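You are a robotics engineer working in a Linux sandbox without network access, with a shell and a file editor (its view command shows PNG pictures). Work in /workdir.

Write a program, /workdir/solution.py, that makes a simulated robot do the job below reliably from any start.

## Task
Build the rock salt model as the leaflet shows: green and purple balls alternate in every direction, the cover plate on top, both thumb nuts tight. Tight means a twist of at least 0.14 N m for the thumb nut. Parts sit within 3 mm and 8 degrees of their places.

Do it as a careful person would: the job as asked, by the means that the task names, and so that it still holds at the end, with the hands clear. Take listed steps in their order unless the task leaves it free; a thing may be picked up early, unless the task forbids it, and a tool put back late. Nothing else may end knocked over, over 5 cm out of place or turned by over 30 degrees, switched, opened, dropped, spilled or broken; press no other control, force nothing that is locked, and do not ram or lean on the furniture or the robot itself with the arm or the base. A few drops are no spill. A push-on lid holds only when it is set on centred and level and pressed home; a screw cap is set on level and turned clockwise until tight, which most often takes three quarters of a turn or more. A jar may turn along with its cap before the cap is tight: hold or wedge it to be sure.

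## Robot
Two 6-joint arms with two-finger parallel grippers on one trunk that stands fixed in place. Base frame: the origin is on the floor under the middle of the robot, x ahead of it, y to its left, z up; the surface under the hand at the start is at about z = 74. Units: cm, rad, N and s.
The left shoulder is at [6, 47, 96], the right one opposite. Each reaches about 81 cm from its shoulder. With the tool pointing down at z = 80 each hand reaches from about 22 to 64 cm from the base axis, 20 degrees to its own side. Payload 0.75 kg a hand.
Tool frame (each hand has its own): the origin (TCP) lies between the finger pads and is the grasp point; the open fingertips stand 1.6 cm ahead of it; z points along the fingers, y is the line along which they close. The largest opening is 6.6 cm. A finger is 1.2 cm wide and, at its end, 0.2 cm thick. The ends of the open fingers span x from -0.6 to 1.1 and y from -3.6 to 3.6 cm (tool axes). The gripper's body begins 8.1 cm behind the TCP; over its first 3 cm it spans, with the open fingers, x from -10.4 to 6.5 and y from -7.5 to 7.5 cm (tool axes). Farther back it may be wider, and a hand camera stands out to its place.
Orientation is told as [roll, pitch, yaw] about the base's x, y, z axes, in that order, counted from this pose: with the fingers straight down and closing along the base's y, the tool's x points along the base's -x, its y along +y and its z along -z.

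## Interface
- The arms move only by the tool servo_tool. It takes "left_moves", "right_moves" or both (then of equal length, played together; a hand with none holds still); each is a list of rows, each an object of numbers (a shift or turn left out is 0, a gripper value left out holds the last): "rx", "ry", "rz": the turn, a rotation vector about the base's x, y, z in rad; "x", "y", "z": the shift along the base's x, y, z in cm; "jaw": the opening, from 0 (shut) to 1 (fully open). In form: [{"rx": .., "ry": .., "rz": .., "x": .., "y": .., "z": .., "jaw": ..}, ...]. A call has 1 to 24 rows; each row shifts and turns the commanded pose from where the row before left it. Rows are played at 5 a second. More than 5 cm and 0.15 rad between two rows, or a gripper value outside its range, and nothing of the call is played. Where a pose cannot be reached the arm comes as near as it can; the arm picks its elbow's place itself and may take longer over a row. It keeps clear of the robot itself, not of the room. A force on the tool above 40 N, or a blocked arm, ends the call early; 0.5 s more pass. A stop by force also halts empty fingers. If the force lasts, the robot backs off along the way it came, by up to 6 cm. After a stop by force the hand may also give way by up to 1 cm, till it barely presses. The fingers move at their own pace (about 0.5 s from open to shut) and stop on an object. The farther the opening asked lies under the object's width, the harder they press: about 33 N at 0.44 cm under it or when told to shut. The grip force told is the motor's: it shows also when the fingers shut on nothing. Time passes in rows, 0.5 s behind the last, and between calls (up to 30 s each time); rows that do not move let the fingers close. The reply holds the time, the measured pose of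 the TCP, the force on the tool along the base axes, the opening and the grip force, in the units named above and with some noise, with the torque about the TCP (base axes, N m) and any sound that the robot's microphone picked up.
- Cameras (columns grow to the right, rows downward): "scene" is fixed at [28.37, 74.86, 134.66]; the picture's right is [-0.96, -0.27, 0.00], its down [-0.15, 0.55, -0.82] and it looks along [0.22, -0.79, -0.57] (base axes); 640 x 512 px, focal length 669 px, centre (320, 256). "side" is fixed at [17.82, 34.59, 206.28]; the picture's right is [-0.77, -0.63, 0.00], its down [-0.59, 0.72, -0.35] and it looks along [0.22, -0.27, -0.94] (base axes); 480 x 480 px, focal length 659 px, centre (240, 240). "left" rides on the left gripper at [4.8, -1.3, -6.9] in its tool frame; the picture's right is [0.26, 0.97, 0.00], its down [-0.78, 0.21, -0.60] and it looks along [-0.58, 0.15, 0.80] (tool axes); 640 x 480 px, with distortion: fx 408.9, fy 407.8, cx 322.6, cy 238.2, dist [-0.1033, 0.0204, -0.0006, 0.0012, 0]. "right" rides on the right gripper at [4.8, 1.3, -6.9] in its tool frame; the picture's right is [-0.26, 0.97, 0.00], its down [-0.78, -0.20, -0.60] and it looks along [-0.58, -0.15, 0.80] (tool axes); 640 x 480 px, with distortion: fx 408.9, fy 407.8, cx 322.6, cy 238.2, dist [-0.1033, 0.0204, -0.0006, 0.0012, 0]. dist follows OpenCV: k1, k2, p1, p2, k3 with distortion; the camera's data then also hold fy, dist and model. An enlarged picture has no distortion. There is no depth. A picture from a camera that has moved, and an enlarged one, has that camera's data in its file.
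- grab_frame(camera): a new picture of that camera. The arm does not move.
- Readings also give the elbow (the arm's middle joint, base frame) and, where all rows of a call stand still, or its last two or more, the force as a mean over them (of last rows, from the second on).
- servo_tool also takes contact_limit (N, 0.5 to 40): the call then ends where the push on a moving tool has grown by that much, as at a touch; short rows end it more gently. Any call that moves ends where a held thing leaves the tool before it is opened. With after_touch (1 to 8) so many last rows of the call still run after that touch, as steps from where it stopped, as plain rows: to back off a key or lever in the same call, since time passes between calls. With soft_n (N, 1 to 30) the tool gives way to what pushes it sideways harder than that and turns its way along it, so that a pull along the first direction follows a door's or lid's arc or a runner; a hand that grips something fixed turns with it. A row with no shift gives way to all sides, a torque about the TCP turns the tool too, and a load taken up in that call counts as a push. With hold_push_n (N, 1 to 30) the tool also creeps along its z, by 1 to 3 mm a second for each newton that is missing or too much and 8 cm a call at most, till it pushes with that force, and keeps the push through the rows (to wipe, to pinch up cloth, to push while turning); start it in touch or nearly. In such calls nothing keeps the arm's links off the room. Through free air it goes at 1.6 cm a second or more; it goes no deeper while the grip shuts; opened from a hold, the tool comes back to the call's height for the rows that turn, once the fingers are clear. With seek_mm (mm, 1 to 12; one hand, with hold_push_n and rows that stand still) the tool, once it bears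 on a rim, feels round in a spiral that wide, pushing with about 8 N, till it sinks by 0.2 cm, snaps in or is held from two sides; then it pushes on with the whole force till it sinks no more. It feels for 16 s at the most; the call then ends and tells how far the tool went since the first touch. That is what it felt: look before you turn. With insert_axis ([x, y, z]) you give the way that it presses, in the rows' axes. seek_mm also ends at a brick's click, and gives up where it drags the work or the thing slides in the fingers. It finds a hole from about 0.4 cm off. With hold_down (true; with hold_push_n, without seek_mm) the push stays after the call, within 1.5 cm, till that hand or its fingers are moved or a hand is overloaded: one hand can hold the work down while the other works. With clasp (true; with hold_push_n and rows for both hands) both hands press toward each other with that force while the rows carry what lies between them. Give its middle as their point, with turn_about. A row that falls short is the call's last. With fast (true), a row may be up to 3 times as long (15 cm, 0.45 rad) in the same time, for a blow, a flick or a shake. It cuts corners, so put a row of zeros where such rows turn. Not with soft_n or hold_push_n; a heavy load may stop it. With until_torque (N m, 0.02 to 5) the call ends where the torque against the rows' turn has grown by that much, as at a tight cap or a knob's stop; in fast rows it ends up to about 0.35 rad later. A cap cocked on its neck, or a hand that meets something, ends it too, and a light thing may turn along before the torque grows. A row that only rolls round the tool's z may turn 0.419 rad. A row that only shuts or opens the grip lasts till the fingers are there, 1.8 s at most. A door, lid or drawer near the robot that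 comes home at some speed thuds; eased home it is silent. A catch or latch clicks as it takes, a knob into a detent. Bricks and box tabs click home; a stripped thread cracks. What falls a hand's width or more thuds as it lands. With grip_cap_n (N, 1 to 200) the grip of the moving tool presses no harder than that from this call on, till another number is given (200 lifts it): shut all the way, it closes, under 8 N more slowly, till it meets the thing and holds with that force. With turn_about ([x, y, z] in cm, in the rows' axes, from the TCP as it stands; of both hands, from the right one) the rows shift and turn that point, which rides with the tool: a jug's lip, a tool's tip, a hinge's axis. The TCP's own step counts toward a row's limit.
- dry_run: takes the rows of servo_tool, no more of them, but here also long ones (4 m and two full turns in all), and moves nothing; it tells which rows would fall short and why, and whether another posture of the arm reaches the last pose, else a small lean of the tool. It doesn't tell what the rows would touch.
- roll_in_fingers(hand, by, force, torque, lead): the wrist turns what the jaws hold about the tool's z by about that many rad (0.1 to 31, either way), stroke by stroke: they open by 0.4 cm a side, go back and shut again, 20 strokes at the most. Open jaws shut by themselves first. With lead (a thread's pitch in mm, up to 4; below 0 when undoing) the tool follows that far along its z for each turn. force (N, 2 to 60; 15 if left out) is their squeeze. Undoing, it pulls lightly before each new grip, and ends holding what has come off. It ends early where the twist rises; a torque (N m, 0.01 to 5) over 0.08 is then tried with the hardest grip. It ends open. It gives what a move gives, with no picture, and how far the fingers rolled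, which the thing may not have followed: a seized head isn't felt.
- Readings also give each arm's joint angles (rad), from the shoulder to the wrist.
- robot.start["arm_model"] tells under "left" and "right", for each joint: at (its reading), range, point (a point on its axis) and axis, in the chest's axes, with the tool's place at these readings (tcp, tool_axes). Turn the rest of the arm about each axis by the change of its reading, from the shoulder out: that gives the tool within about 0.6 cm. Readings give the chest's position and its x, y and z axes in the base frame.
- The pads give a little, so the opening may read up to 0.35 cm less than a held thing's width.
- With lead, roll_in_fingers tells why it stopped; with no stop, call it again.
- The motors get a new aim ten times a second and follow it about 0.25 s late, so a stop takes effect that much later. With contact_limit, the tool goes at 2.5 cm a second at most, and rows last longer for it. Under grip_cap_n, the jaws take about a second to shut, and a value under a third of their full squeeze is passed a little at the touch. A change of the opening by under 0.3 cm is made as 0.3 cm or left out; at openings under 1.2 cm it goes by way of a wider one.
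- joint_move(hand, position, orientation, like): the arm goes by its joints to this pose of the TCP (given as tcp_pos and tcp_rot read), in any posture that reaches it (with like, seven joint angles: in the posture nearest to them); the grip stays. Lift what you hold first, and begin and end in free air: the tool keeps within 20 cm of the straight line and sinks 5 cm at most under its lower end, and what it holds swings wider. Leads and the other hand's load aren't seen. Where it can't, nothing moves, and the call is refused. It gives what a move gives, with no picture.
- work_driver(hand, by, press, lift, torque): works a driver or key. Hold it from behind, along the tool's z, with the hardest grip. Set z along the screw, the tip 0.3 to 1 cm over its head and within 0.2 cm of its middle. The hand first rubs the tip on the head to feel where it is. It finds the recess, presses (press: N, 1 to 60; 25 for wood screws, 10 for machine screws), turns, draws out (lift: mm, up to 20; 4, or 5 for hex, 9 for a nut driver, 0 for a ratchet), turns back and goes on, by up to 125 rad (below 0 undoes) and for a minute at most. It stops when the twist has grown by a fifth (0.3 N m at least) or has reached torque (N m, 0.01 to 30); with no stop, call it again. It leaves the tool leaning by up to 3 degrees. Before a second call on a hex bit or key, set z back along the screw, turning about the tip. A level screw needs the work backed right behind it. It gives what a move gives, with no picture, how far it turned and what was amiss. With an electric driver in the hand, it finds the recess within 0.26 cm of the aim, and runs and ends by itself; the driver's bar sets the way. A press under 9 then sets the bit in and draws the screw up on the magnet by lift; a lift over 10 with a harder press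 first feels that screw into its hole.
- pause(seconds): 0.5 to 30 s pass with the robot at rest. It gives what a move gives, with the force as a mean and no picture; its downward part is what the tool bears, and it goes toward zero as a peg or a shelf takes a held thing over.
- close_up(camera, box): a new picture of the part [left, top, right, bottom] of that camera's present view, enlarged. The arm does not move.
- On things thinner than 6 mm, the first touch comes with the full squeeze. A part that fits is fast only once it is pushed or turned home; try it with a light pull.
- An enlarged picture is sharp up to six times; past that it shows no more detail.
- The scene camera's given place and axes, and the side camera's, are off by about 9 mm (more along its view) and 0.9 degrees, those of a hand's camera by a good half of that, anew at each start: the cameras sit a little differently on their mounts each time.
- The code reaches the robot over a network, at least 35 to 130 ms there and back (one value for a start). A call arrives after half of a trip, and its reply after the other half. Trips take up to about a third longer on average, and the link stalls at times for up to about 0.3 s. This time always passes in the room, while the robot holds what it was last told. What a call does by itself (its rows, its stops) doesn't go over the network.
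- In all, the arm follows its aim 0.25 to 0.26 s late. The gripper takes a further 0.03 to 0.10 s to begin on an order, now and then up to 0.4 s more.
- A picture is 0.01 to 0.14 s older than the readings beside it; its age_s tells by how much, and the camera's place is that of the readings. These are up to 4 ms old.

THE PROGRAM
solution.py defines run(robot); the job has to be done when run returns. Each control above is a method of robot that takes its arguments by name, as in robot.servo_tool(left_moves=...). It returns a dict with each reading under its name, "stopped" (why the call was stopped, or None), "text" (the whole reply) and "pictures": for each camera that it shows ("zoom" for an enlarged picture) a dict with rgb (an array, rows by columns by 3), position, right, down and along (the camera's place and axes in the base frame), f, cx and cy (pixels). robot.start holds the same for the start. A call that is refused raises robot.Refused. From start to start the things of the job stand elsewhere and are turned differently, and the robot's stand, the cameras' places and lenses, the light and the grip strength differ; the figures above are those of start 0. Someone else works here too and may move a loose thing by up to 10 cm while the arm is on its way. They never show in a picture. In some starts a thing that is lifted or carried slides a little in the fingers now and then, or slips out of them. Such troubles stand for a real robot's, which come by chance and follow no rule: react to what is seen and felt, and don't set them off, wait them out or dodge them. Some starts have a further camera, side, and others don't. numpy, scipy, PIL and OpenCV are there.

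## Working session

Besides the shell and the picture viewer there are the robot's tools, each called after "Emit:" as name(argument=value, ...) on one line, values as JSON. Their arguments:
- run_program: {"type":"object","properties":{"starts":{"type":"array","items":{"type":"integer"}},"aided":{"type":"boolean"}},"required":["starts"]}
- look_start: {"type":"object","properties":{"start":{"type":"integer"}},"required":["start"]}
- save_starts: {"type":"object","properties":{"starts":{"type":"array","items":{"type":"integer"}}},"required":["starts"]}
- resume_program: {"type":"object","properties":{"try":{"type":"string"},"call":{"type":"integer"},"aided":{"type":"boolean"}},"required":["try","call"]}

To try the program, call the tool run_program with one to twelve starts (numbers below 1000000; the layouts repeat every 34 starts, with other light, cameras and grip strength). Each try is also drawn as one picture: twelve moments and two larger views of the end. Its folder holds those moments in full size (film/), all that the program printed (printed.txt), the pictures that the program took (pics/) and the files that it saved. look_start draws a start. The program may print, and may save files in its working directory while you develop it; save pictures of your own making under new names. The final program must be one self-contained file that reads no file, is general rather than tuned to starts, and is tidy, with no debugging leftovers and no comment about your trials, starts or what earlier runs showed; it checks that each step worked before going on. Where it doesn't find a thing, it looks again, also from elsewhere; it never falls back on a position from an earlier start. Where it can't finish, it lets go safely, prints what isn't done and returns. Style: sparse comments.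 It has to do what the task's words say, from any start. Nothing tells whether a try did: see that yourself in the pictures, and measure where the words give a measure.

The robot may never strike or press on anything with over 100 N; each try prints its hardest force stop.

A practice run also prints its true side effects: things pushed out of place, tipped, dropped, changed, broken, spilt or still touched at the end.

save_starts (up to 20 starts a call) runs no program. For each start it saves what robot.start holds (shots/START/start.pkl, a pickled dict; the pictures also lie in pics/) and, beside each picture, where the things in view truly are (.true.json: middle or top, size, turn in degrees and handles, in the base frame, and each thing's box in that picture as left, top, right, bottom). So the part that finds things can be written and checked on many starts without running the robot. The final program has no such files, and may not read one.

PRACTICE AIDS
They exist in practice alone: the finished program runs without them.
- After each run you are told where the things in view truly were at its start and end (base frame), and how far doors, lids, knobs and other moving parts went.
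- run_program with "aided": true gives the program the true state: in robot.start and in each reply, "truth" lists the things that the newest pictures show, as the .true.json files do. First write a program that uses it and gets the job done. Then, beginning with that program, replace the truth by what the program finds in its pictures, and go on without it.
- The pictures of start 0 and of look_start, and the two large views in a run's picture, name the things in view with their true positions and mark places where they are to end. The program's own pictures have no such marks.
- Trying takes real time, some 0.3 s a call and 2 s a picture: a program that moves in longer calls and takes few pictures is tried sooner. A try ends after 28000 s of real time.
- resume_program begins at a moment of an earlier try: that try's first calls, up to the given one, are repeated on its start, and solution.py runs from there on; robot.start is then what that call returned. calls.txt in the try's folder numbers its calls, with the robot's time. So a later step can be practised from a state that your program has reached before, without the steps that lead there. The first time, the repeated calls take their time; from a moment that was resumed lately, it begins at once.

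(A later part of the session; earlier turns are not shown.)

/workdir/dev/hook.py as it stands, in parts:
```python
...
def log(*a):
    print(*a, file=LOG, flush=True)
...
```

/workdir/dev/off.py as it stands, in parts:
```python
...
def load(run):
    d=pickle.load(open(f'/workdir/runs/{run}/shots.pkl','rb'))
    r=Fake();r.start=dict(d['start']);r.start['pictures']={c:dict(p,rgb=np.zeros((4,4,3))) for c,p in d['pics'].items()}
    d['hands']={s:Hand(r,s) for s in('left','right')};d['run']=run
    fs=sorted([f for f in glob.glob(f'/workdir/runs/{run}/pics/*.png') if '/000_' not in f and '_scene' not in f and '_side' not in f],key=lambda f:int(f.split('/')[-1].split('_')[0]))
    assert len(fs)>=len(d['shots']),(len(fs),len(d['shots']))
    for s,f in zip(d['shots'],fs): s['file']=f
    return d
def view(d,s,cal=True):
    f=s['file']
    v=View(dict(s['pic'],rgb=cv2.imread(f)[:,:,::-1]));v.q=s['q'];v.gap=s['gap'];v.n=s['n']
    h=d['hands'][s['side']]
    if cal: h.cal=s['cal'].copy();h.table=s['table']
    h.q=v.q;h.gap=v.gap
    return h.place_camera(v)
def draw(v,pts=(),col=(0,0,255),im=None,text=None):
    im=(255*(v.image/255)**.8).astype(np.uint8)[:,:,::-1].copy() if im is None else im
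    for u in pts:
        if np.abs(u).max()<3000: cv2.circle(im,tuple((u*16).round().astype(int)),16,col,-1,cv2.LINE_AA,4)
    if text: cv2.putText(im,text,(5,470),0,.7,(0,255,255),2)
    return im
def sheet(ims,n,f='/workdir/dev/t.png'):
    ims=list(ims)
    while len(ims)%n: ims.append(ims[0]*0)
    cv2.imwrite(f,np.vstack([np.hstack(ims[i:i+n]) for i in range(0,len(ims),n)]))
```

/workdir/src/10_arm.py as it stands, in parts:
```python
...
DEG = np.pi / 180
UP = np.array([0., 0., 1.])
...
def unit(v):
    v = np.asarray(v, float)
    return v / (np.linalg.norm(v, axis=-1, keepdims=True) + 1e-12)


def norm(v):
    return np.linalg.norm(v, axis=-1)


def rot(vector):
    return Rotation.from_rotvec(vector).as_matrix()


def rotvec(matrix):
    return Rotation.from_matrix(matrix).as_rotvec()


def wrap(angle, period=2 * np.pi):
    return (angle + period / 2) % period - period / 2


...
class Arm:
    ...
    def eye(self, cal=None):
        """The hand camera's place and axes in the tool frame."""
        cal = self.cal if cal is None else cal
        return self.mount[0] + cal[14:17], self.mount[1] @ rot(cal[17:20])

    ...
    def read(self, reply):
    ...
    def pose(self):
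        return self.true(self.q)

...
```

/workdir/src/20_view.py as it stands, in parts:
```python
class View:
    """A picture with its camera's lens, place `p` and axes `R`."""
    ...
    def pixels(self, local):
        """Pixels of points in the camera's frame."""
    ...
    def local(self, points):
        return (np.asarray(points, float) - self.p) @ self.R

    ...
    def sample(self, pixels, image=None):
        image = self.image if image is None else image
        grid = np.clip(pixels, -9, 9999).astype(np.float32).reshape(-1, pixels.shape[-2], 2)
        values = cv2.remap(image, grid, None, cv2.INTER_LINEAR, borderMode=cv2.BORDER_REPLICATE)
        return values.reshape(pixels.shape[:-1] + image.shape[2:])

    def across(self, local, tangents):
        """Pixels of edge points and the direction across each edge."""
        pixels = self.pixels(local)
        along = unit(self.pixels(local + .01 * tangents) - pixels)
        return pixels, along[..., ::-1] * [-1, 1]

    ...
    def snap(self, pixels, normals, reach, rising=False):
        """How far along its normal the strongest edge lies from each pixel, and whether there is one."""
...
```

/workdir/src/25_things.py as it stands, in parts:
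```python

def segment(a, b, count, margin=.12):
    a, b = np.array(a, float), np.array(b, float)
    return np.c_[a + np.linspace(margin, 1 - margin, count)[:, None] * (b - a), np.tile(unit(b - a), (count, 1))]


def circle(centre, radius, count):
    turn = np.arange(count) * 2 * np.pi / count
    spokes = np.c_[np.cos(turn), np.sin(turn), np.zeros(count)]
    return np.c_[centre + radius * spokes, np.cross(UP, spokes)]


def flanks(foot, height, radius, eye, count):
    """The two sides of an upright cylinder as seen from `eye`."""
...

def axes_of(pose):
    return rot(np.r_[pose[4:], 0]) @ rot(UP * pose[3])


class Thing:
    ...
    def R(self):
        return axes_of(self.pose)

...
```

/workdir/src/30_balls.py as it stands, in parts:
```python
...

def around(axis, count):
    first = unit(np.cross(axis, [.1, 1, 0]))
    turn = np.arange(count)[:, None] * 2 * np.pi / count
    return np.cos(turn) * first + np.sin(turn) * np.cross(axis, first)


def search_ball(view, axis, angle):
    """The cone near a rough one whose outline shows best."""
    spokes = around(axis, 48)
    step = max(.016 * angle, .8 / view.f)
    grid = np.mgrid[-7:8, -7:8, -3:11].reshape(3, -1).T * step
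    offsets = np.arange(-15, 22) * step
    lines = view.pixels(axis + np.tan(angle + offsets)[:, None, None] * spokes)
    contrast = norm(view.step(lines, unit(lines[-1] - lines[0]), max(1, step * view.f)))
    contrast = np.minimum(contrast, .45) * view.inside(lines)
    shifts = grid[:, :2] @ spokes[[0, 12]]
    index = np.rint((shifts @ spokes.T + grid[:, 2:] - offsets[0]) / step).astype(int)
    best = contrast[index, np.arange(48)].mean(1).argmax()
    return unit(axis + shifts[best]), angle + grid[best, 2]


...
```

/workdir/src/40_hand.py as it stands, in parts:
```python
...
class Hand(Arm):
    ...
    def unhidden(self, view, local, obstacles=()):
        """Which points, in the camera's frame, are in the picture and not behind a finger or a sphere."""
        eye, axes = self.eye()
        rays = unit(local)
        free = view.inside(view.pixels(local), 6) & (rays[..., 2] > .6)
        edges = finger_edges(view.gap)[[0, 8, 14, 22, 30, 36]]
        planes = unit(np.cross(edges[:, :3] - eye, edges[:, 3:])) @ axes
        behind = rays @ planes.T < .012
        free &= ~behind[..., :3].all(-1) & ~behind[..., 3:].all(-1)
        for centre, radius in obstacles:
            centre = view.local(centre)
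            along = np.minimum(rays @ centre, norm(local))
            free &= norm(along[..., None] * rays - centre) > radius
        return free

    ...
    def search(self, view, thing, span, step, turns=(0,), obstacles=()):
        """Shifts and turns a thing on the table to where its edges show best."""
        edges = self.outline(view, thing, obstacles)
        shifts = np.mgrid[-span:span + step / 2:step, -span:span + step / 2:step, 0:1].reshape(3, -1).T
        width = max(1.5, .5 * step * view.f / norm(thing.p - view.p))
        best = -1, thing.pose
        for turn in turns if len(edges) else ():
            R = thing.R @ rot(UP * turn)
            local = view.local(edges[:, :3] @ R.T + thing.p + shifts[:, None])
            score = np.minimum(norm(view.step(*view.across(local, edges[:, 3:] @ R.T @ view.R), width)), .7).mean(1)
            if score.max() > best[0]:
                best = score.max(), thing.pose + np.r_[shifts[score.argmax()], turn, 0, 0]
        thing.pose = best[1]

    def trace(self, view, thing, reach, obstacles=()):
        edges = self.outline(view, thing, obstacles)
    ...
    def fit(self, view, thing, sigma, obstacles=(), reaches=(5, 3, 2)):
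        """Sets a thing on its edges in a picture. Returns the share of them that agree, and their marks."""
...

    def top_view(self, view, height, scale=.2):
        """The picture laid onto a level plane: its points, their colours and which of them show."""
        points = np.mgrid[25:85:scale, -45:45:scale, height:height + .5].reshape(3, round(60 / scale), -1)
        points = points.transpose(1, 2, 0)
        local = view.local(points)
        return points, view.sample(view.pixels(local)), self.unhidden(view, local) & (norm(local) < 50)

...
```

View /workdir/dev/t.png

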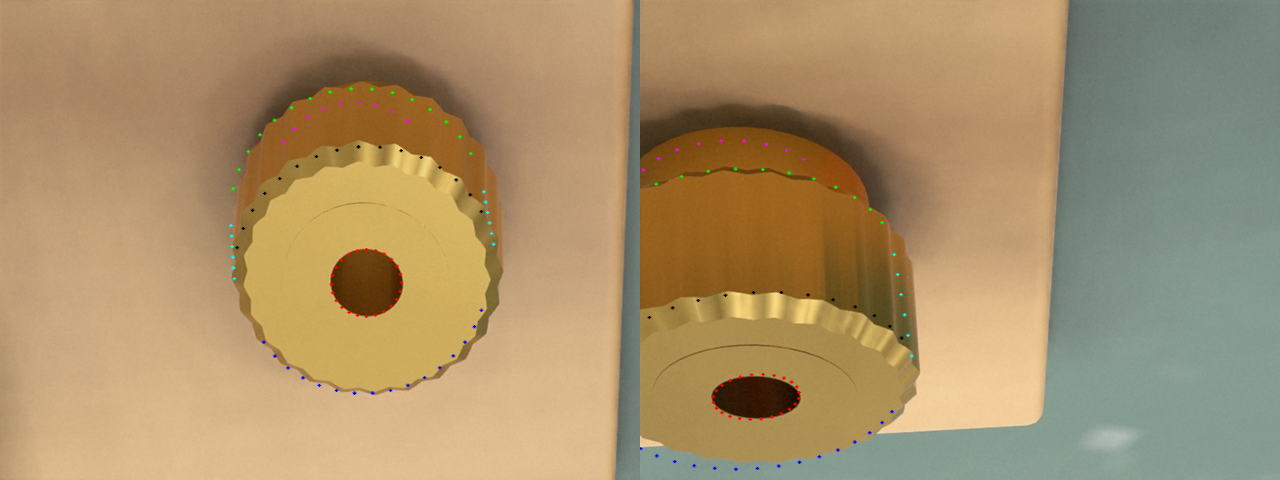

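```bash
cd /workdir/dev; cat > p3.py <<'E'
from off import *
from scipy.optimize import least_squares
def zv(n):
    j=json.load(open(f'/workdir/runs/007_start5/pics/{n}.json')); j=j.get('camera',j)
    return View(dict(j,rgb=cv2.imread(f'/workdir/runs/007_start5/pics/{n}.png')[:,:,::-1]))
def model(eye,g,low):
    top,ch,band,boss,hole=g; R=1.035; H=1.4
    a=np.arctan2(eye[1],eye[0])
    def arc(z,r,lo,hi,n):
        t=a+np.linspace(lo,hi,n); s=np.c_[np.cos(t),np.sin(t),0*t]; return np.c_[r*s+UP*z,np.cross(UP,s)]
    e=[arc(0,hole,0,6.1,24),arc(0,top,-1,1,14),arc(-band,R,-1.1,1.1,20),flanks(-UP*band,band-ch,R,eye,6),arc(-ch,R,-1,1,14)]
    if low: e+=[arc(-H,boss,-1,1,14),arc(0,top,2.4,3.9,12)]
    else: e+=[arc(0,top,2.2,4.1,12)]
    return np.concatenate(e)
vs=[zv('030_zoom'),zv('035_zoom')]
x=np.r_[.93,.1,.93,.76,.262, vs[0].p+(np.array([59.91,-14.46,76.37])-vs[0].p)*.96,0,0, vs[1].p+(np.array([60.69,-16.1,76.42])-vs[1].p)*.96,0,0]
def pts(x,i):
    v=vs[i]; y=x[5+5*i:10+5*i]; R=rot(np.r_[y[3:],0]); e=model((v.p-y[:3])@R,x[:5],i==1)
    return v.across(v.local(e[:,:3]@R.T+y[:3]),e[:,3:]@R.T@v.R)
for reach in (8,7,6,5,4,4):
    obs=[]
    for i,v in enumerate(vs):
        px,n=pts(x,i); s,g=v.snap(px,n,reach); obs.append((px+s[:,None]*n,n,g))
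    def res(x): return np.concatenate([((pts(x,i)[0]-o[0])*o[1]).sum(1)[o[2]] for i,o in enumerate(obs)])
    r=least_squares(res,x,loss='soft_l1',f_scale=1.5); x=r.x; print(np.round(x[:5],3).tolist(),x[8:10]/DEG,x[13:]/DEG,np.median(abs(r.fun)))
sheet([draw(v,pts(x,i)[0]) for i,v in enumerate(vs)],2)
E
python3 p3.py
```

```text
[0.948, 0.115, 0.893, 0.712, 0.276] [2.76 3.1 ] [2.46 2.83] 0.9392737030754381
[0.943, 0.111, 0.885, 0.736, 0.277] [4.68 3.31] [4.41 3.81] 0.7996995312907074
[0.935, 0.102, 0.883, 0.743, 0.276] [4.93 2.98] [4.7  3.51] 0.7251173528376053
[0.935, 0.102, 0.882, 0.743, 0.276] [4.93 3.01] [4.72 3.51] 0.7467277584069678
[0.935, 0.102, 0.882, 0.743, 0.276] [4.93 3.01] [4.72 3.5 ] 0.7450769283579891
[0.935, 0.102, 0.882, 0.743, 0.276] [4.93 3.  ] [4.73 3.51] 0.7529035858577808
```

View /workdir/dev/t.png

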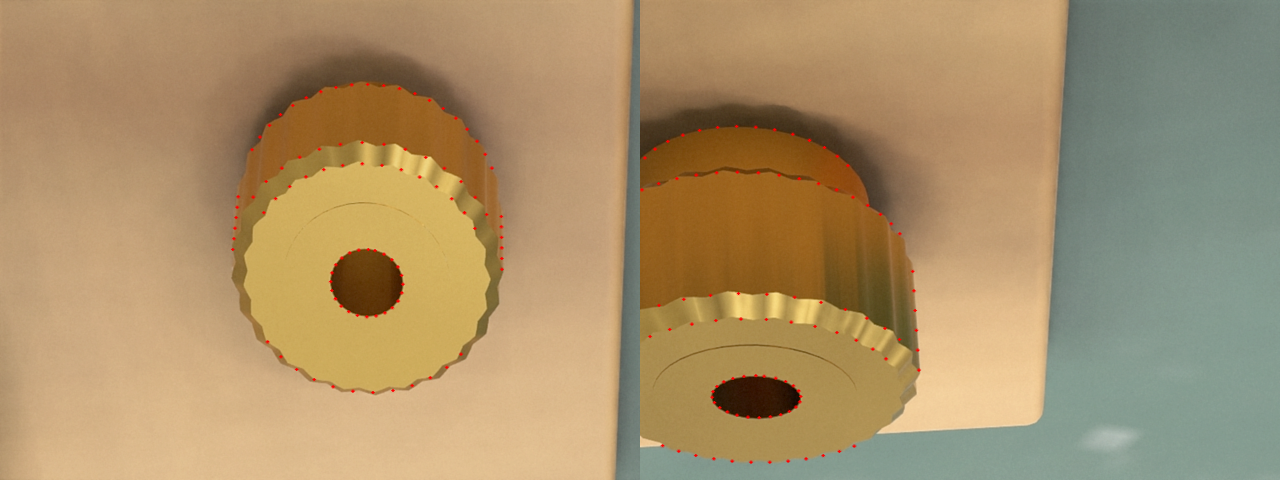

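```bash
cd /workdir; python3 - <<'E'
s=open('src/25_things.py').read()
s=s[:s.index('def axes_of')]+'''def limb(centre, radius, eye, count):
    """The outline of a sphere as seen from `eye`."""
    toward, share = unit(eye - centre), radius / norm(eye - centre)
    spokes = around(toward, count)
    return np.c_[centre + radius * (share * toward + np.sqrt(1 - share ** 2) * spokes), np.cross(toward, spokes)]


def facing(edges, centre, eye):
    return unit((edges[:, :3] - centre) * [1, 1, 0]) @ unit((eye - centre) * [1, 1, 0])


def axes_of(pose):
    return rot(np.r_[pose[4:], 0]) @ rot(UP * pose[3])


class Thing:
    """`pose` is its place, its turn and its lean. `rest` is the place's height over the table at the start."""

    def __init__(self, place, turn=0.):
        self.pose = np.r_[place, turn, 0, 0]

    @property
    def p(self):
        return self.pose[:3]

    @property
    def R(self):
        return axes_of(self.pose)

    def put(self, p, R):
        lean = np.cross(UP, R[:, 2])
        lean = unit(lean) * np.arctan2(norm(lean), R[2, 2])
        self.pose = np.r_[p, rotvec(rot(-lean) @ R)[2], lean[:2]]

    def world(self, points):
        return np.asarray(points, float) @ self.R.T + self.p


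class Ball(Thing):
    RADIUS = {"green": 2.04, "purple": 1.195}
    HALF_HEIGHT = {"green": 1.98, "purple": 1.08}
    GRASP_DEPTH = {"green": 1.15, "purple": .78}
    BOARD = 1.2

    def __init__(self, colour, place):
        super().__init__(place)
        self.name, self.colour, self.radius = colour + " ball", colour, self.RADIUS[colour]
        self.width, self.under, self.depth = 2 * self.radius, self.HALF_HEIGHT[colour], self.GRASP_DEPTH[colour]
        self.rest = self.BOARD + self.under

    def spheres(self):
        return [(self.p, self.radius)]


class Stand(Thing):
    """Its place is the middle of the base's top. Threaded rods stand on the diagonal x = y."""

    rest = 1.7
    HALF, PITCH, ROD = 6., 3.355, .243
    COLLAR, COLLAR_HEIGHT = .605, 1.
    THREAD, THREAD_TIP, PLAIN_TIP = 10.75, 12.05, 11.22
    FIRST_LEVEL, LEVEL, PLATE_TOP = 2.07, 3.07, 11.02
    THREADED, COLLARED = [(1, 1), (-1, -1)], [(-1, 1), (1, -1)]
    CORNERS = THREADED + COLLARED

    def __init__(self, place, turn, stacks):
        super().__init__(place, turn)
        self.stacks = stacks

    def foot(self, corner):
        return np.r_[np.array(corner) * self.PITCH / 2, 0]

    def tip(self, corner):
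        return self.foot(corner) + UP * (self.THREAD_TIP if corner in self.THREADED else self.PLAIN_TIP)

    def seat(self, corner, level):
        return self.foot(corner) + UP * (self.FIRST_LEVEL + level * self.LEVEL)

    def balls(self):
        return [(self.seat(corner, level), Ball.RADIUS[colour])
                for corner, stack in self.stacks.items() for level, colour in enumerate(stack)]

    def spheres(self):
        return [(self.world(centre), radius) for centre, radius in self.balls()]

    def edges(self, eye):
        square = self.HALF * np.array([[1, 1, 0], [-1, 1, 0], [-1, -1, 0], [1, -1, 0]])
        edges = [segment(a, b, 10) for a, b in zip(square, np.roll(square, -1, 0)) if (eye - a) @ (a + b) < 0]
        edges += [limb(centre, radius, eye, 14) for centre, radius in self.balls()]
        for corner in self.CORNERS:
            foot = self.foot(corner)
            edges.append(flanks(foot + UP * 2, self.THREAD - 2, self.ROD, eye, 14))
            if corner in self.THREADED:
                rim = circle(foot + UP * self.THREAD, self.ROD, 16)
                edges.append(rim[facing(rim, foot, eye) > .6])
            elif not self.stacks[corner]:
                rim = circle(foot + UP * self.COLLAR_HEIGHT, self.COLLAR, 16)
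                edges.append(rim[facing(rim, foot, eye) > -.7])
        return np.concatenate(edges)


class Plate(Thing):
    """Its place is the middle of its top."""

    name, rest, width, under, depth = "cover plate", 2.4, 5.6, .8, .95
    HOLE = .3
    HOLES = np.array([np.r_[corner, 0] for corner in Stand.CORNERS]) * Stand.PITCH / 2

    def spheres(self):
        return [(self.world([x, y, -.4]), .65) for x, y in itertools.product(np.linspace(-2.4, 2.4, 7), repeat=2)]

    def edges(self, eye):
        square = self.width / 2 * np.array([[1, 1, 0], [-1, 1, 0], [-1, -1, 0], [1, -1, 0]])
        edges = [circle(hole, self.HOLE, 12) for hole in self.HOLES]
        for a, b in zip(square, np.roll(square, -1, 0)):
            edges.append(segment(a, b, 12))
            if unit(eye - a) @ unit(a + b) > .15:
                edges.append(segment(a - UP * self.under, b - UP * self.under, 8))
        return np.concatenate(edges)


class Nut(Thing):
    """Its place is the middle of its top."""

    name, rest, width, under, depth = "thumb nut", 2.2, 2.07, 1.4, 1.05
    BAND, CHAMFER, BOSS, HOLE, LEAD = .885, .1, .745, .276, .08

    def spheres(self):
        return [(self.p - UP * .6, 1.25)]

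    def edges(self, eye):
        radius, middle = self.width / 2, np.zeros(3)
        top, low = circle(middle, radius - self.CHAMFER, 32), circle(-UP * self.BAND, radius, 32)
        boss = circle(-UP * self.under, self.BOSS, 32)
        boss = np.r_[boss[facing(boss, middle, eye) > .1], flanks(-UP * self.under, .3, self.BOSS, eye, 4)]
        rays = eye - boss[:, :3]
        crossing = boss[:, :3] + rays * ((-self.BAND - boss[:, 2]) / np.maximum(rays[:, 2], .01))[:, None]
        return np.r_[circle(middle, self.HOLE, 20), top[facing(top, middle, eye) < -.3],
                     low[facing(low, middle, eye) > .35], boss[norm(crossing[:, :2]) > radius + .15],
                     flanks(-UP * self.BAND, self.BAND - self.CHAMFER, radius, eye, 6)]
'''
b=open('src/30_balls.py').read()
i=b.index('def around'); j=b.index('def search_ball')
around=b[i:j]; b=b[:i]+b[j:]
s=s.replace('def segment(',around+'def segment(',1)
open('src/25_things.py','w').write(s); open('src/30_balls.py','w').write(b)

s=open('src/40_hand.py').read()
s=s.replace('''            along = np.minimum(rays @ centre, norm(local))
            free &= norm(along[..., None] * rays - centre) > radius
''','''            along = rays @ centre
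            free &= (norm(along[..., None] * rays - centre) > radius + .15) | (along > norm(local) - .05)
            free &= norm(local - centre) > radius - .05
''')
s=s.replace('''        """Shifts and turns a thing on the table to where its edges show best."""''','''        """Shifts and turns a thing on its level to where its edges show best. Returns their contrast."""''')
s=s.replace('''        thing.pose = best[1]
''','''        thing.pose = best[1]
        return best[0]
''')
s=s[:s.index('    def top_view')]+'''    def top_view(self, view, height, scale):
        """The picture laid onto a level plane: its points, their log colours and which of them show."""
        points = np.mgrid[25:85:scale, -45:45:scale, height:height + .5][..., 0].transpose(1, 2, 0)
        local = view.local(points)
        shown = self.unhidden(view, local) & (norm(local) < 50)
        return points, np.log(view.sample(view.pixels(local)) + 10), shown

    def spot_stand(self, view, stacks, obstacles=()):
        """Looks for the dark square of the base, then for the turn at which collars, threads and balls fit."""
        points, colours, shown = self.top_view(view, self.table + Stand.rest, .2)
        if not shown.any():
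            return None
        r, g, b = cv2.GaussianBlur(colours, (0, 0), 1.5).transpose(2, 0, 1)
        green = g - (r + b) / 2
        dark = (g < np.median(g[shown]) - .12) & (green < np.percentile(green[shown], 70) - .07)
        votes = np.where(shown, np.where(dark, 1, -1), 0).astype(np.float32)
        offsets = np.mgrid[-10:10.1:.2, -10:10.1:.2].transpose(1, 2, 0)
        best = .35, None, None
        for turn in np.arange(-45, 45, 5) * DEG:
            reach = np.abs(offsets @ rot(UP * turn)[:2, :2]).max(-1)
            kernel = (reach < Stand.HALF) * 1. - ((reach > Stand.HALF + .4) & (reach < Stand.HALF + 2))
            score = cv2.filter2D(votes, -1, kernel / np.abs(kernel).sum(), borderType=cv2.BORDER_CONSTANT)
            if score.max() > best[0]:
                best = score.max(), points[np.unravel_index(score.argmax(), score.shape)], turn
        if best[1] is None:
            return None
        found = []
        for quarter in (0, np.pi / 2):
            stand = Stand(best[1], best[2] + quarter, stacks)
            self.search(view, stand, .9, .1, np.arange(-4, 5) * DEG, stand.spheres() + list(obstacles))
            self.search(view, stand, .2, .03, obstacles=stand.spheres() + list(obstacles))
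            share = self.fit(view, stand, [1, .3, .1, 1e-4], stand.spheres() + list(obstacles))[0]
            contrast = self.search(view, stand, 0, .01, obstacles=stand.spheres() + list(obstacles))
            found.append((contrast, share, stand))
        self.debug = [f[:2] for f in found]
        _, share, stand = max(found, key=lambda item: item[0])
        return stand if share > .55 else None

    def spot_holes(self, view, height):
        """Dark spots on a level plane, each with how yellow and how bright it is around them."""
        points, colours, shown = self.top_view(view, height, .1)
        reach = norm(np.mgrid[-2:2.01:.1, -2:2.01:.1].transpose(1, 2, 0))

        def mean(image, inner, outer):
            ring = (reach >= inner) & (reach < outer)
            return cv2.filter2D(image, -1, ring / ring.sum())

        r, g, b = cv2.split(colours)
        depth = np.where(shown, mean(g, .45, .8) - mean(g, 0, .18), 0)
        peaks = np.argwhere((depth > .35) & (depth == cv2.dilate(depth, np.ones((9, 9)))))
        peaks = tuple(peaks[np.argsort(-depth[tuple(peaks.T)])[:40]].T)
        yellow = np.minimum(r, g) - b
        return points[peaks], (mean(yellow, .45, .8) - mean(yellow, 1.3, 2))[peaks], mean(b, .45, .8)[peaks]

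    def spot_plate(self, view):
        points, _, bright = self.spot_holes(view, self.table + Plate.rest)
        best = .7, None
        for a, b in itertools.permutations(points[bright > np.log(np.median(view.image) + 10) + .2][:12], 2):
            scale = Stand.PITCH / norm(b - a)
            if .93 < scale < 1.13:
                centre = view.p + ((a + b + np.cross(UP, b - a)) / 2 - view.p) * scale
                plate = Plate(centre, wrap(np.arctan2(*(b - a)[1::-1]), np.pi / 2))
                if self.search(view, plate, .2, .05) > .25:
                    share = self.fit(view, plate, [.5, .5, .1, 1e-4])[0]
                    best = max(best, (share, plate), key=lambda item: item[0])
        return best[1]

    def spot_nuts(self, view):
        points, yellow, _ = self.spot_holes(view, self.table + Nut.rest)
        nuts = []
        for point in points[yellow > .1]:
            found = []
            for height in (Nut.rest, Nut.under):
                nut = Nut(view.p + (point - view.p) * (self.table + height - view.p[2]) / (point[2] - view.p[2]))
                contrast = self.search(view, nut, .2, .03)
                found.append((contrast, self.fit(view, nut, [.3, .15, 1e-4, 1e-4], reaches=(3, 2))[0], nut))
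            contrast, share, nut = max(found, key=lambda item: item[0])
            nut.debug = contrast, share
            if share > .6 and contrast > .3:
                nuts.append(nut)
        return nuts
'''
open('src/40_hand.py','w').write(s)
E
cat > dev/p4.py <<'E'
from off import *
def T(s,name): 
    t=s['truth']; t=t['things'] if isinstance(t,dict) else t
    return [x for x in t or [] if name in x['name']]
E0={c:[] for c in Stand.CORNERS}
for run in ['017_start7','017_start9','011_start2']:
    d=load(run)
    for s in [s for s in d['shots'] if s['tag'] in('parts','stand','cal')]:
        v=view(d,s); h=d['hands'][s['side']]
        if s['tag']!='parts':
            t=time.time(); h.debug=None; st=h.spot_stand(v,E0)
            if h.debug: print(run,s['side'],s['tag'],s['n'],st and st.pose[:4],np.array(h.debug).ravel(),'%.1fs'%(time.time()-t))
        if s['side']=='right':
            t=time.time(); pl=h.spot_plate(v); nuts=h.spot_nuts(v)
            print('    parts',s['tag'],s['n'],pl and pl.pose[:4],[(n.p,np.array(n.debug)) for n in nuts],'%.1fs'%(time.time()-t))
E
cd dev; python3 p4.py 2>&1 | sed 's/array//g' | cut -c1-220
```

```text
017_start7 left cal 1 None [0.34 0.45 0.33 0.4 ] 0.2s
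017_start7 left cal 14 [51.15  0.83 75.52  0.01] [0.52 0.82 0.44 0.64] 0.2s
017_start7 left stand 16 [51.14  0.86 75.39  0.01] [0.53 0.85 0.4  0.65] 0.2s
017_start7 left stand 18 [51.19  0.67 75.88  0.  ] [0.56 0.93 0.44 0.76] 0.2s
    parts cal 26 None [] 0.3s
    parts cal 28 [ 66.9  -15.68  77.53   0.1 ] [(([ 68.95, -21.84,  76.37]), ([0.59, 0.68])), (([67.34, -8.94, 76.32]), ([0.59, 0.74]))] 0.4s
017_start7 right cal 30 None [0.3  0.43 0.27 0.41] 0.2s
    parts cal 30 None [(([ 68.31, -20.96,  76.44]), ([0.58, 0.71])), (([67.11, -7.95, 76.2 ]), ([0.59, 0.71]))] 0.4s
    parts cal 32 None [(([ 66.26, -19.38,  75.88]), ([0.62, 0.63]))] 0.4s
    parts cal 34 [ 64.36 -12.68  76.57   0.12] [(([ 65.32, -19.02,  76.24]), ([0.63, 0.86]))] 0.4s
    parts cal 36 None [(([ 65.03, -19.27,  76.09]), ([0.62, 0.72])), (([63.24, -6.64, 76.16]), ([0.61, 0.8 ]))] 0.4s
017_start7 right cal 38 [49.75  2.03 75.46  0.02] [0.45 0.88 0.33 0.68] 0.1s
    parts cal 38 [ 64.29 -12.83  76.12   0.13] [(([63.09, -6.85, 76.07]), ([0.58, 0.68]))] 0.3s
017_start7 right stand 40 [49.78  2.34 75.51  0.01] [0.46 0.82 0.35 0.7 ] 0.2s
    parts stand 40 [ 64.08 -12.69  76.46   0.13] [(([63.27, -6.39, 76.22]), ([0.62, 0.86]))] 0.4s
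017_start7 right stand 42 [49.84  2.38 75.74  0.02] [0.49 0.85 0.38 0.72] 0.2s
    parts stand 42 [ 64.1  -12.62  76.53   0.12] [(([ 64.93, -18.98,  76.28]), ([0.63, 0.88]))] 0.4s
    parts stand 44 None [(([63.35, -6.35, 76.21]), ([0.66, 0.86]))] 0.3s
    parts stand 46 [ 64.08 -12.62  76.4    0.12] [(([63.14, -6.23, 76.31]), ([0.67, 0.94])), (([ 64.79, -18.89,  76.21]), ([0.61, 0.88]))] 0.4s
    parts stand 48 None [] 0.3s
    parts parts 320 [ 64.36 -12.63  76.44   0.12] [(([ 65.13, -18.97,  76.3 ]), ([0.52, 0.88]))] 0.4s
    parts parts 322 [ 64.45 -12.62  76.4    0.12] [(([ 65.07, -18.92,  76.34]), ([0.62, 0.88])), (([63.51, -6.38, 76.35]), ([0.64, 0.91]))] 0.4s
    parts parts 324 [ 64.5  -12.66  76.33   0.12] [(([ 65.06, -19.02,  76.29]), ([0.52, 0.94])), (([63.53, -6.55, 76.25]), ([0.58, 0.88]))] 0.4s
017_start9 left cal 1 [51.47  4.07 74.9   0.04] [0.45 0.56 0.37 0.58] 0.2s
017_start9 left stand 16 [52.09  1.12 75.45  0.01] [0.59 0.95 0.47 0.8 ] 0.2s
017_start9 left stand 18 [52.1   1.05 75.69  0.01] [0.57 0.96 0.45 0.79] 0.2s
    parts cal 26 None [] 0.3s
017_start9 right cal 28 [52.51  0.57 75.59 -0.02] [0.48 0.71 0.37 0.6 ] 0.2s
    parts cal 28 [ 61.46 -18.98  76.99  -0.14] [(([ 62.87, -12.52,  76.32]), ([0.66, 0.82]))] 0.4s
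017_start9 right cal 30 [52.31  0.71 75.99 -0.03] [0.52 0.88 0.42 0.71] 0.2s
    parts cal 30 [ 61.41 -18.74  77.05  -0.14] [(([ 63.1 , -11.89,  76.24]), ([0.63, 0.86]))] 0.4s
    parts cal 32 [ 60.76 -17.59  76.49  -0.15] [(([ 62.37, -11.16,  76.12]), ([0.62, 0.72])), (([ 59.87, -23.86,  76.1 ]), ([0.65, 0.65]))] 0.4s
    parts cal 34 [ 61.   -17.51  76.32  -0.11] [(([ 61.37, -11.21,  76.3 ]), ([0.68, 0.94])), (([ 60.1 , -23.8 ,  76.28]), ([0.67, 0.86]))] 0.4s
    parts cal 36 [ 60.71 -17.62  76.39  -0.11] [(([ 60.04, -23.94,  76.19]), ([0.64, 0.74])), (([ 61.34, -11.3 ,  76.15]), ([0.63, 0.81]))] 0.4s
017_start9 right cal 38 [51.02  1.42 75.52  0.01] [0.55 0.9  0.42 0.69] 0.2s
    parts cal 38 None [(([ 61.33, -11.4 ,  76.15]), ([0.64, 0.81]))] 0.4s
017_start9 right stand 40 [50.98  1.47 75.47  0.  ] [0.55 0.87 0.45 0.75] 0.2s
    parts stand 40 [ 60.98 -17.62  76.2   -0.11] [(([ 61.42, -11.21,  76.24]), ([0.64, 0.92]))] 0.3s
017_start9 right stand 42 [51.07  1.54 75.87  0.  ] [0.55 0.89 0.44 0.73] 0.2s
    parts stand 42 [ 60.9  -17.45  76.61  -0.11] [(([ 61.66, -11.12,  76.38]), ([0.67, 0.83]))] 0.4s
    parts stand 44 None [] 0.3s
    parts stand 46 [ 60.77 -17.48  76.58  -0.11] [(([ 61.29, -11.04,  76.49]), ([0.67, 0.86]))] 0.4s
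    parts stand 48 None [] 0.3s
    parts parts 335 [ 60.99 -17.52  76.59  -0.11] [(([ 61.69, -11.17,  76.39]), ([0.64, 0.91])), (([ 60.26, -23.88,  76.5 ]), ([0.55, 0.82]))] 0.4s
    parts parts 337 [ 61.02 -17.5   76.56  -0.11] [(([ 60.09, -23.77,  76.57]), ([0.65, 0.97])), (([ 61.44, -11.25,  76.56]), ([0.67, 0.91]))] 0.4s
    parts parts 339 [ 60.99 -17.49  76.57  -0.11] [(([ 60.07, -23.83,  76.53]), ([0.52, 0.99])), (([ 61.41, -11.34,  76.51]), ([0.63, 0.87]))] 0.4s
011_start2 left cal 1 [50.85  0.76 75.4  -0.  ] [0.52 0.83 0.44 0.7 ] 0.2s
011_start2 left cal 3 [51.55  1.39 75.94  0.02] [0.38 0.68 0.36 0.66] 0.2s
011_start2 left cal 7 [50.77  2.65 75.95  1.56] [0.46 0.71 0.5  0.81] 0.1s
011_start2 left cal 9 [51.69  1.46 75.85  0.01] [0.5  0.7  0.38 0.52] 0.2s
011_start2 left stand 15 [52.17  1.46 75.95 -0.  ] [0.53 0.92 0.42 0.76] 0.2s
011_start2 left stand 16 [52.14  1.47 75.96 -0.  ] [0.56 0.97 0.46 0.81] 0.2s
011_start2 left stand 18 [52.13  1.48 75.93 -0.  ] [0.5  0.85 0.38 0.7 ] 0.2s
011_start2 left stand 19 [52.13  1.47 75.92 -0.  ] [0.5  0.85 0.37 0.71] 0.2s
011_start2 left stand 21 [52.14  1.47 75.93 -0.  ] [0.48 0.84 0.37 0.69] 0.2s
011_start2 left stand 22 [52.12  1.46 75.96 -0.  ] [0.48 0.91 0.37 0.77] 0.2s
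    parts cal 33 [ 64.6  -24.19  75.12   0.05] [(([ 62.79, -17.88,  76.23]), ([0.65, 0.78])), (([ 63.52, -30.2 ,  76.21]), ([0.63, 0.85]))] 0.4s
    parts cal 35 [ 64.8  -24.47  74.86   0.05] [(([ 62.82, -18.46,  76.22]), ([0.65, 0.73]))] 0.4s
011_start2 right cal 37 None [0.37 0.52 0.31 0.5 ] 0.2s
    parts cal 37 [ 64.95 -23.75  76.     0.04] [(([ 64.67, -30.3 ,  76.22]), ([0.6 , 0.98]))] 0.4s
    parts cal 39 None [(([ 65.57, -17.43,  76.08]), ([0.58, 0.68]))] 0.4s
    parts cal 41 [ 65.42 -23.92  75.99   0.05] [(([ 64.7 , -17.52,  76.  ]), ([0.63, 0.89])), (([ 65.5 , -30.19,  75.89]), ([0.6 , 0.78]))] 0.5s
    parts cal 43 [ 65.44 -24.07  76.24   0.05] [(([ 64.84, -17.74,  76.24]), ([0.65, 0.91]))] 0.3s
011_start2 right cal 45 None [0.51 0.   0.52 0.  ] 0.1s
    parts cal 45 None [(([ 64.76, -17.99,  75.78]), ([0.61, 0.89]))] 0.4s
011_start2 right stand 47 [52.42  0.7  75.25 -0.01] [0.45 0.73 0.35 0.57] 0.2s
    parts stand 47 None [] 0.3s
011_start2 right stand 48 [52.45  0.69 75.2  -0.01] [0.48 0.9  0.37 0.74] 0.2s
    parts stand 48 None [] 0.3s
011_start2 right stand 50 [52.31  0.69 75.27 -0.01] [0.42 0.81 0.31 0.65] 0.2s
    parts stand 50 [ 65.53 -24.19  75.81   0.06] [(([ 64.77, -17.54,  75.89]), ([0.64, 0.9 ]))] 0.4s
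011_start2 right stand 51 [52.32  0.68 75.26 -0.01] [0.44 0.82 0.34 0.71] 0.2s
    parts stand 51 None [] 0.3s
011_start2 right stand 53 [52.4   0.67 75.22 -0.01] [0.44 0.72 0.33 0.58] 0.2s
    parts stand 53 None [] 0.3s
011_start2 right stand 54 [52.4   0.66 75.25 -0.01] [0.42 0.68 0.31 0.56] 0.2s
    parts stand 54 None [] 0.4s
    parts stand 56 None [] 0.3s
    parts stand 57 None [] 0.3s
    parts stand 59 [ 65.46 -24.05  75.86   0.05] [(([ 64.76, -17.38,  75.89]), ([0.62, 0.85]))] 0.3s
    parts stand 60 None [] 0.3s
    parts stand 62 None [] 0.3s
    parts stand 63 None [] 0.4s
```

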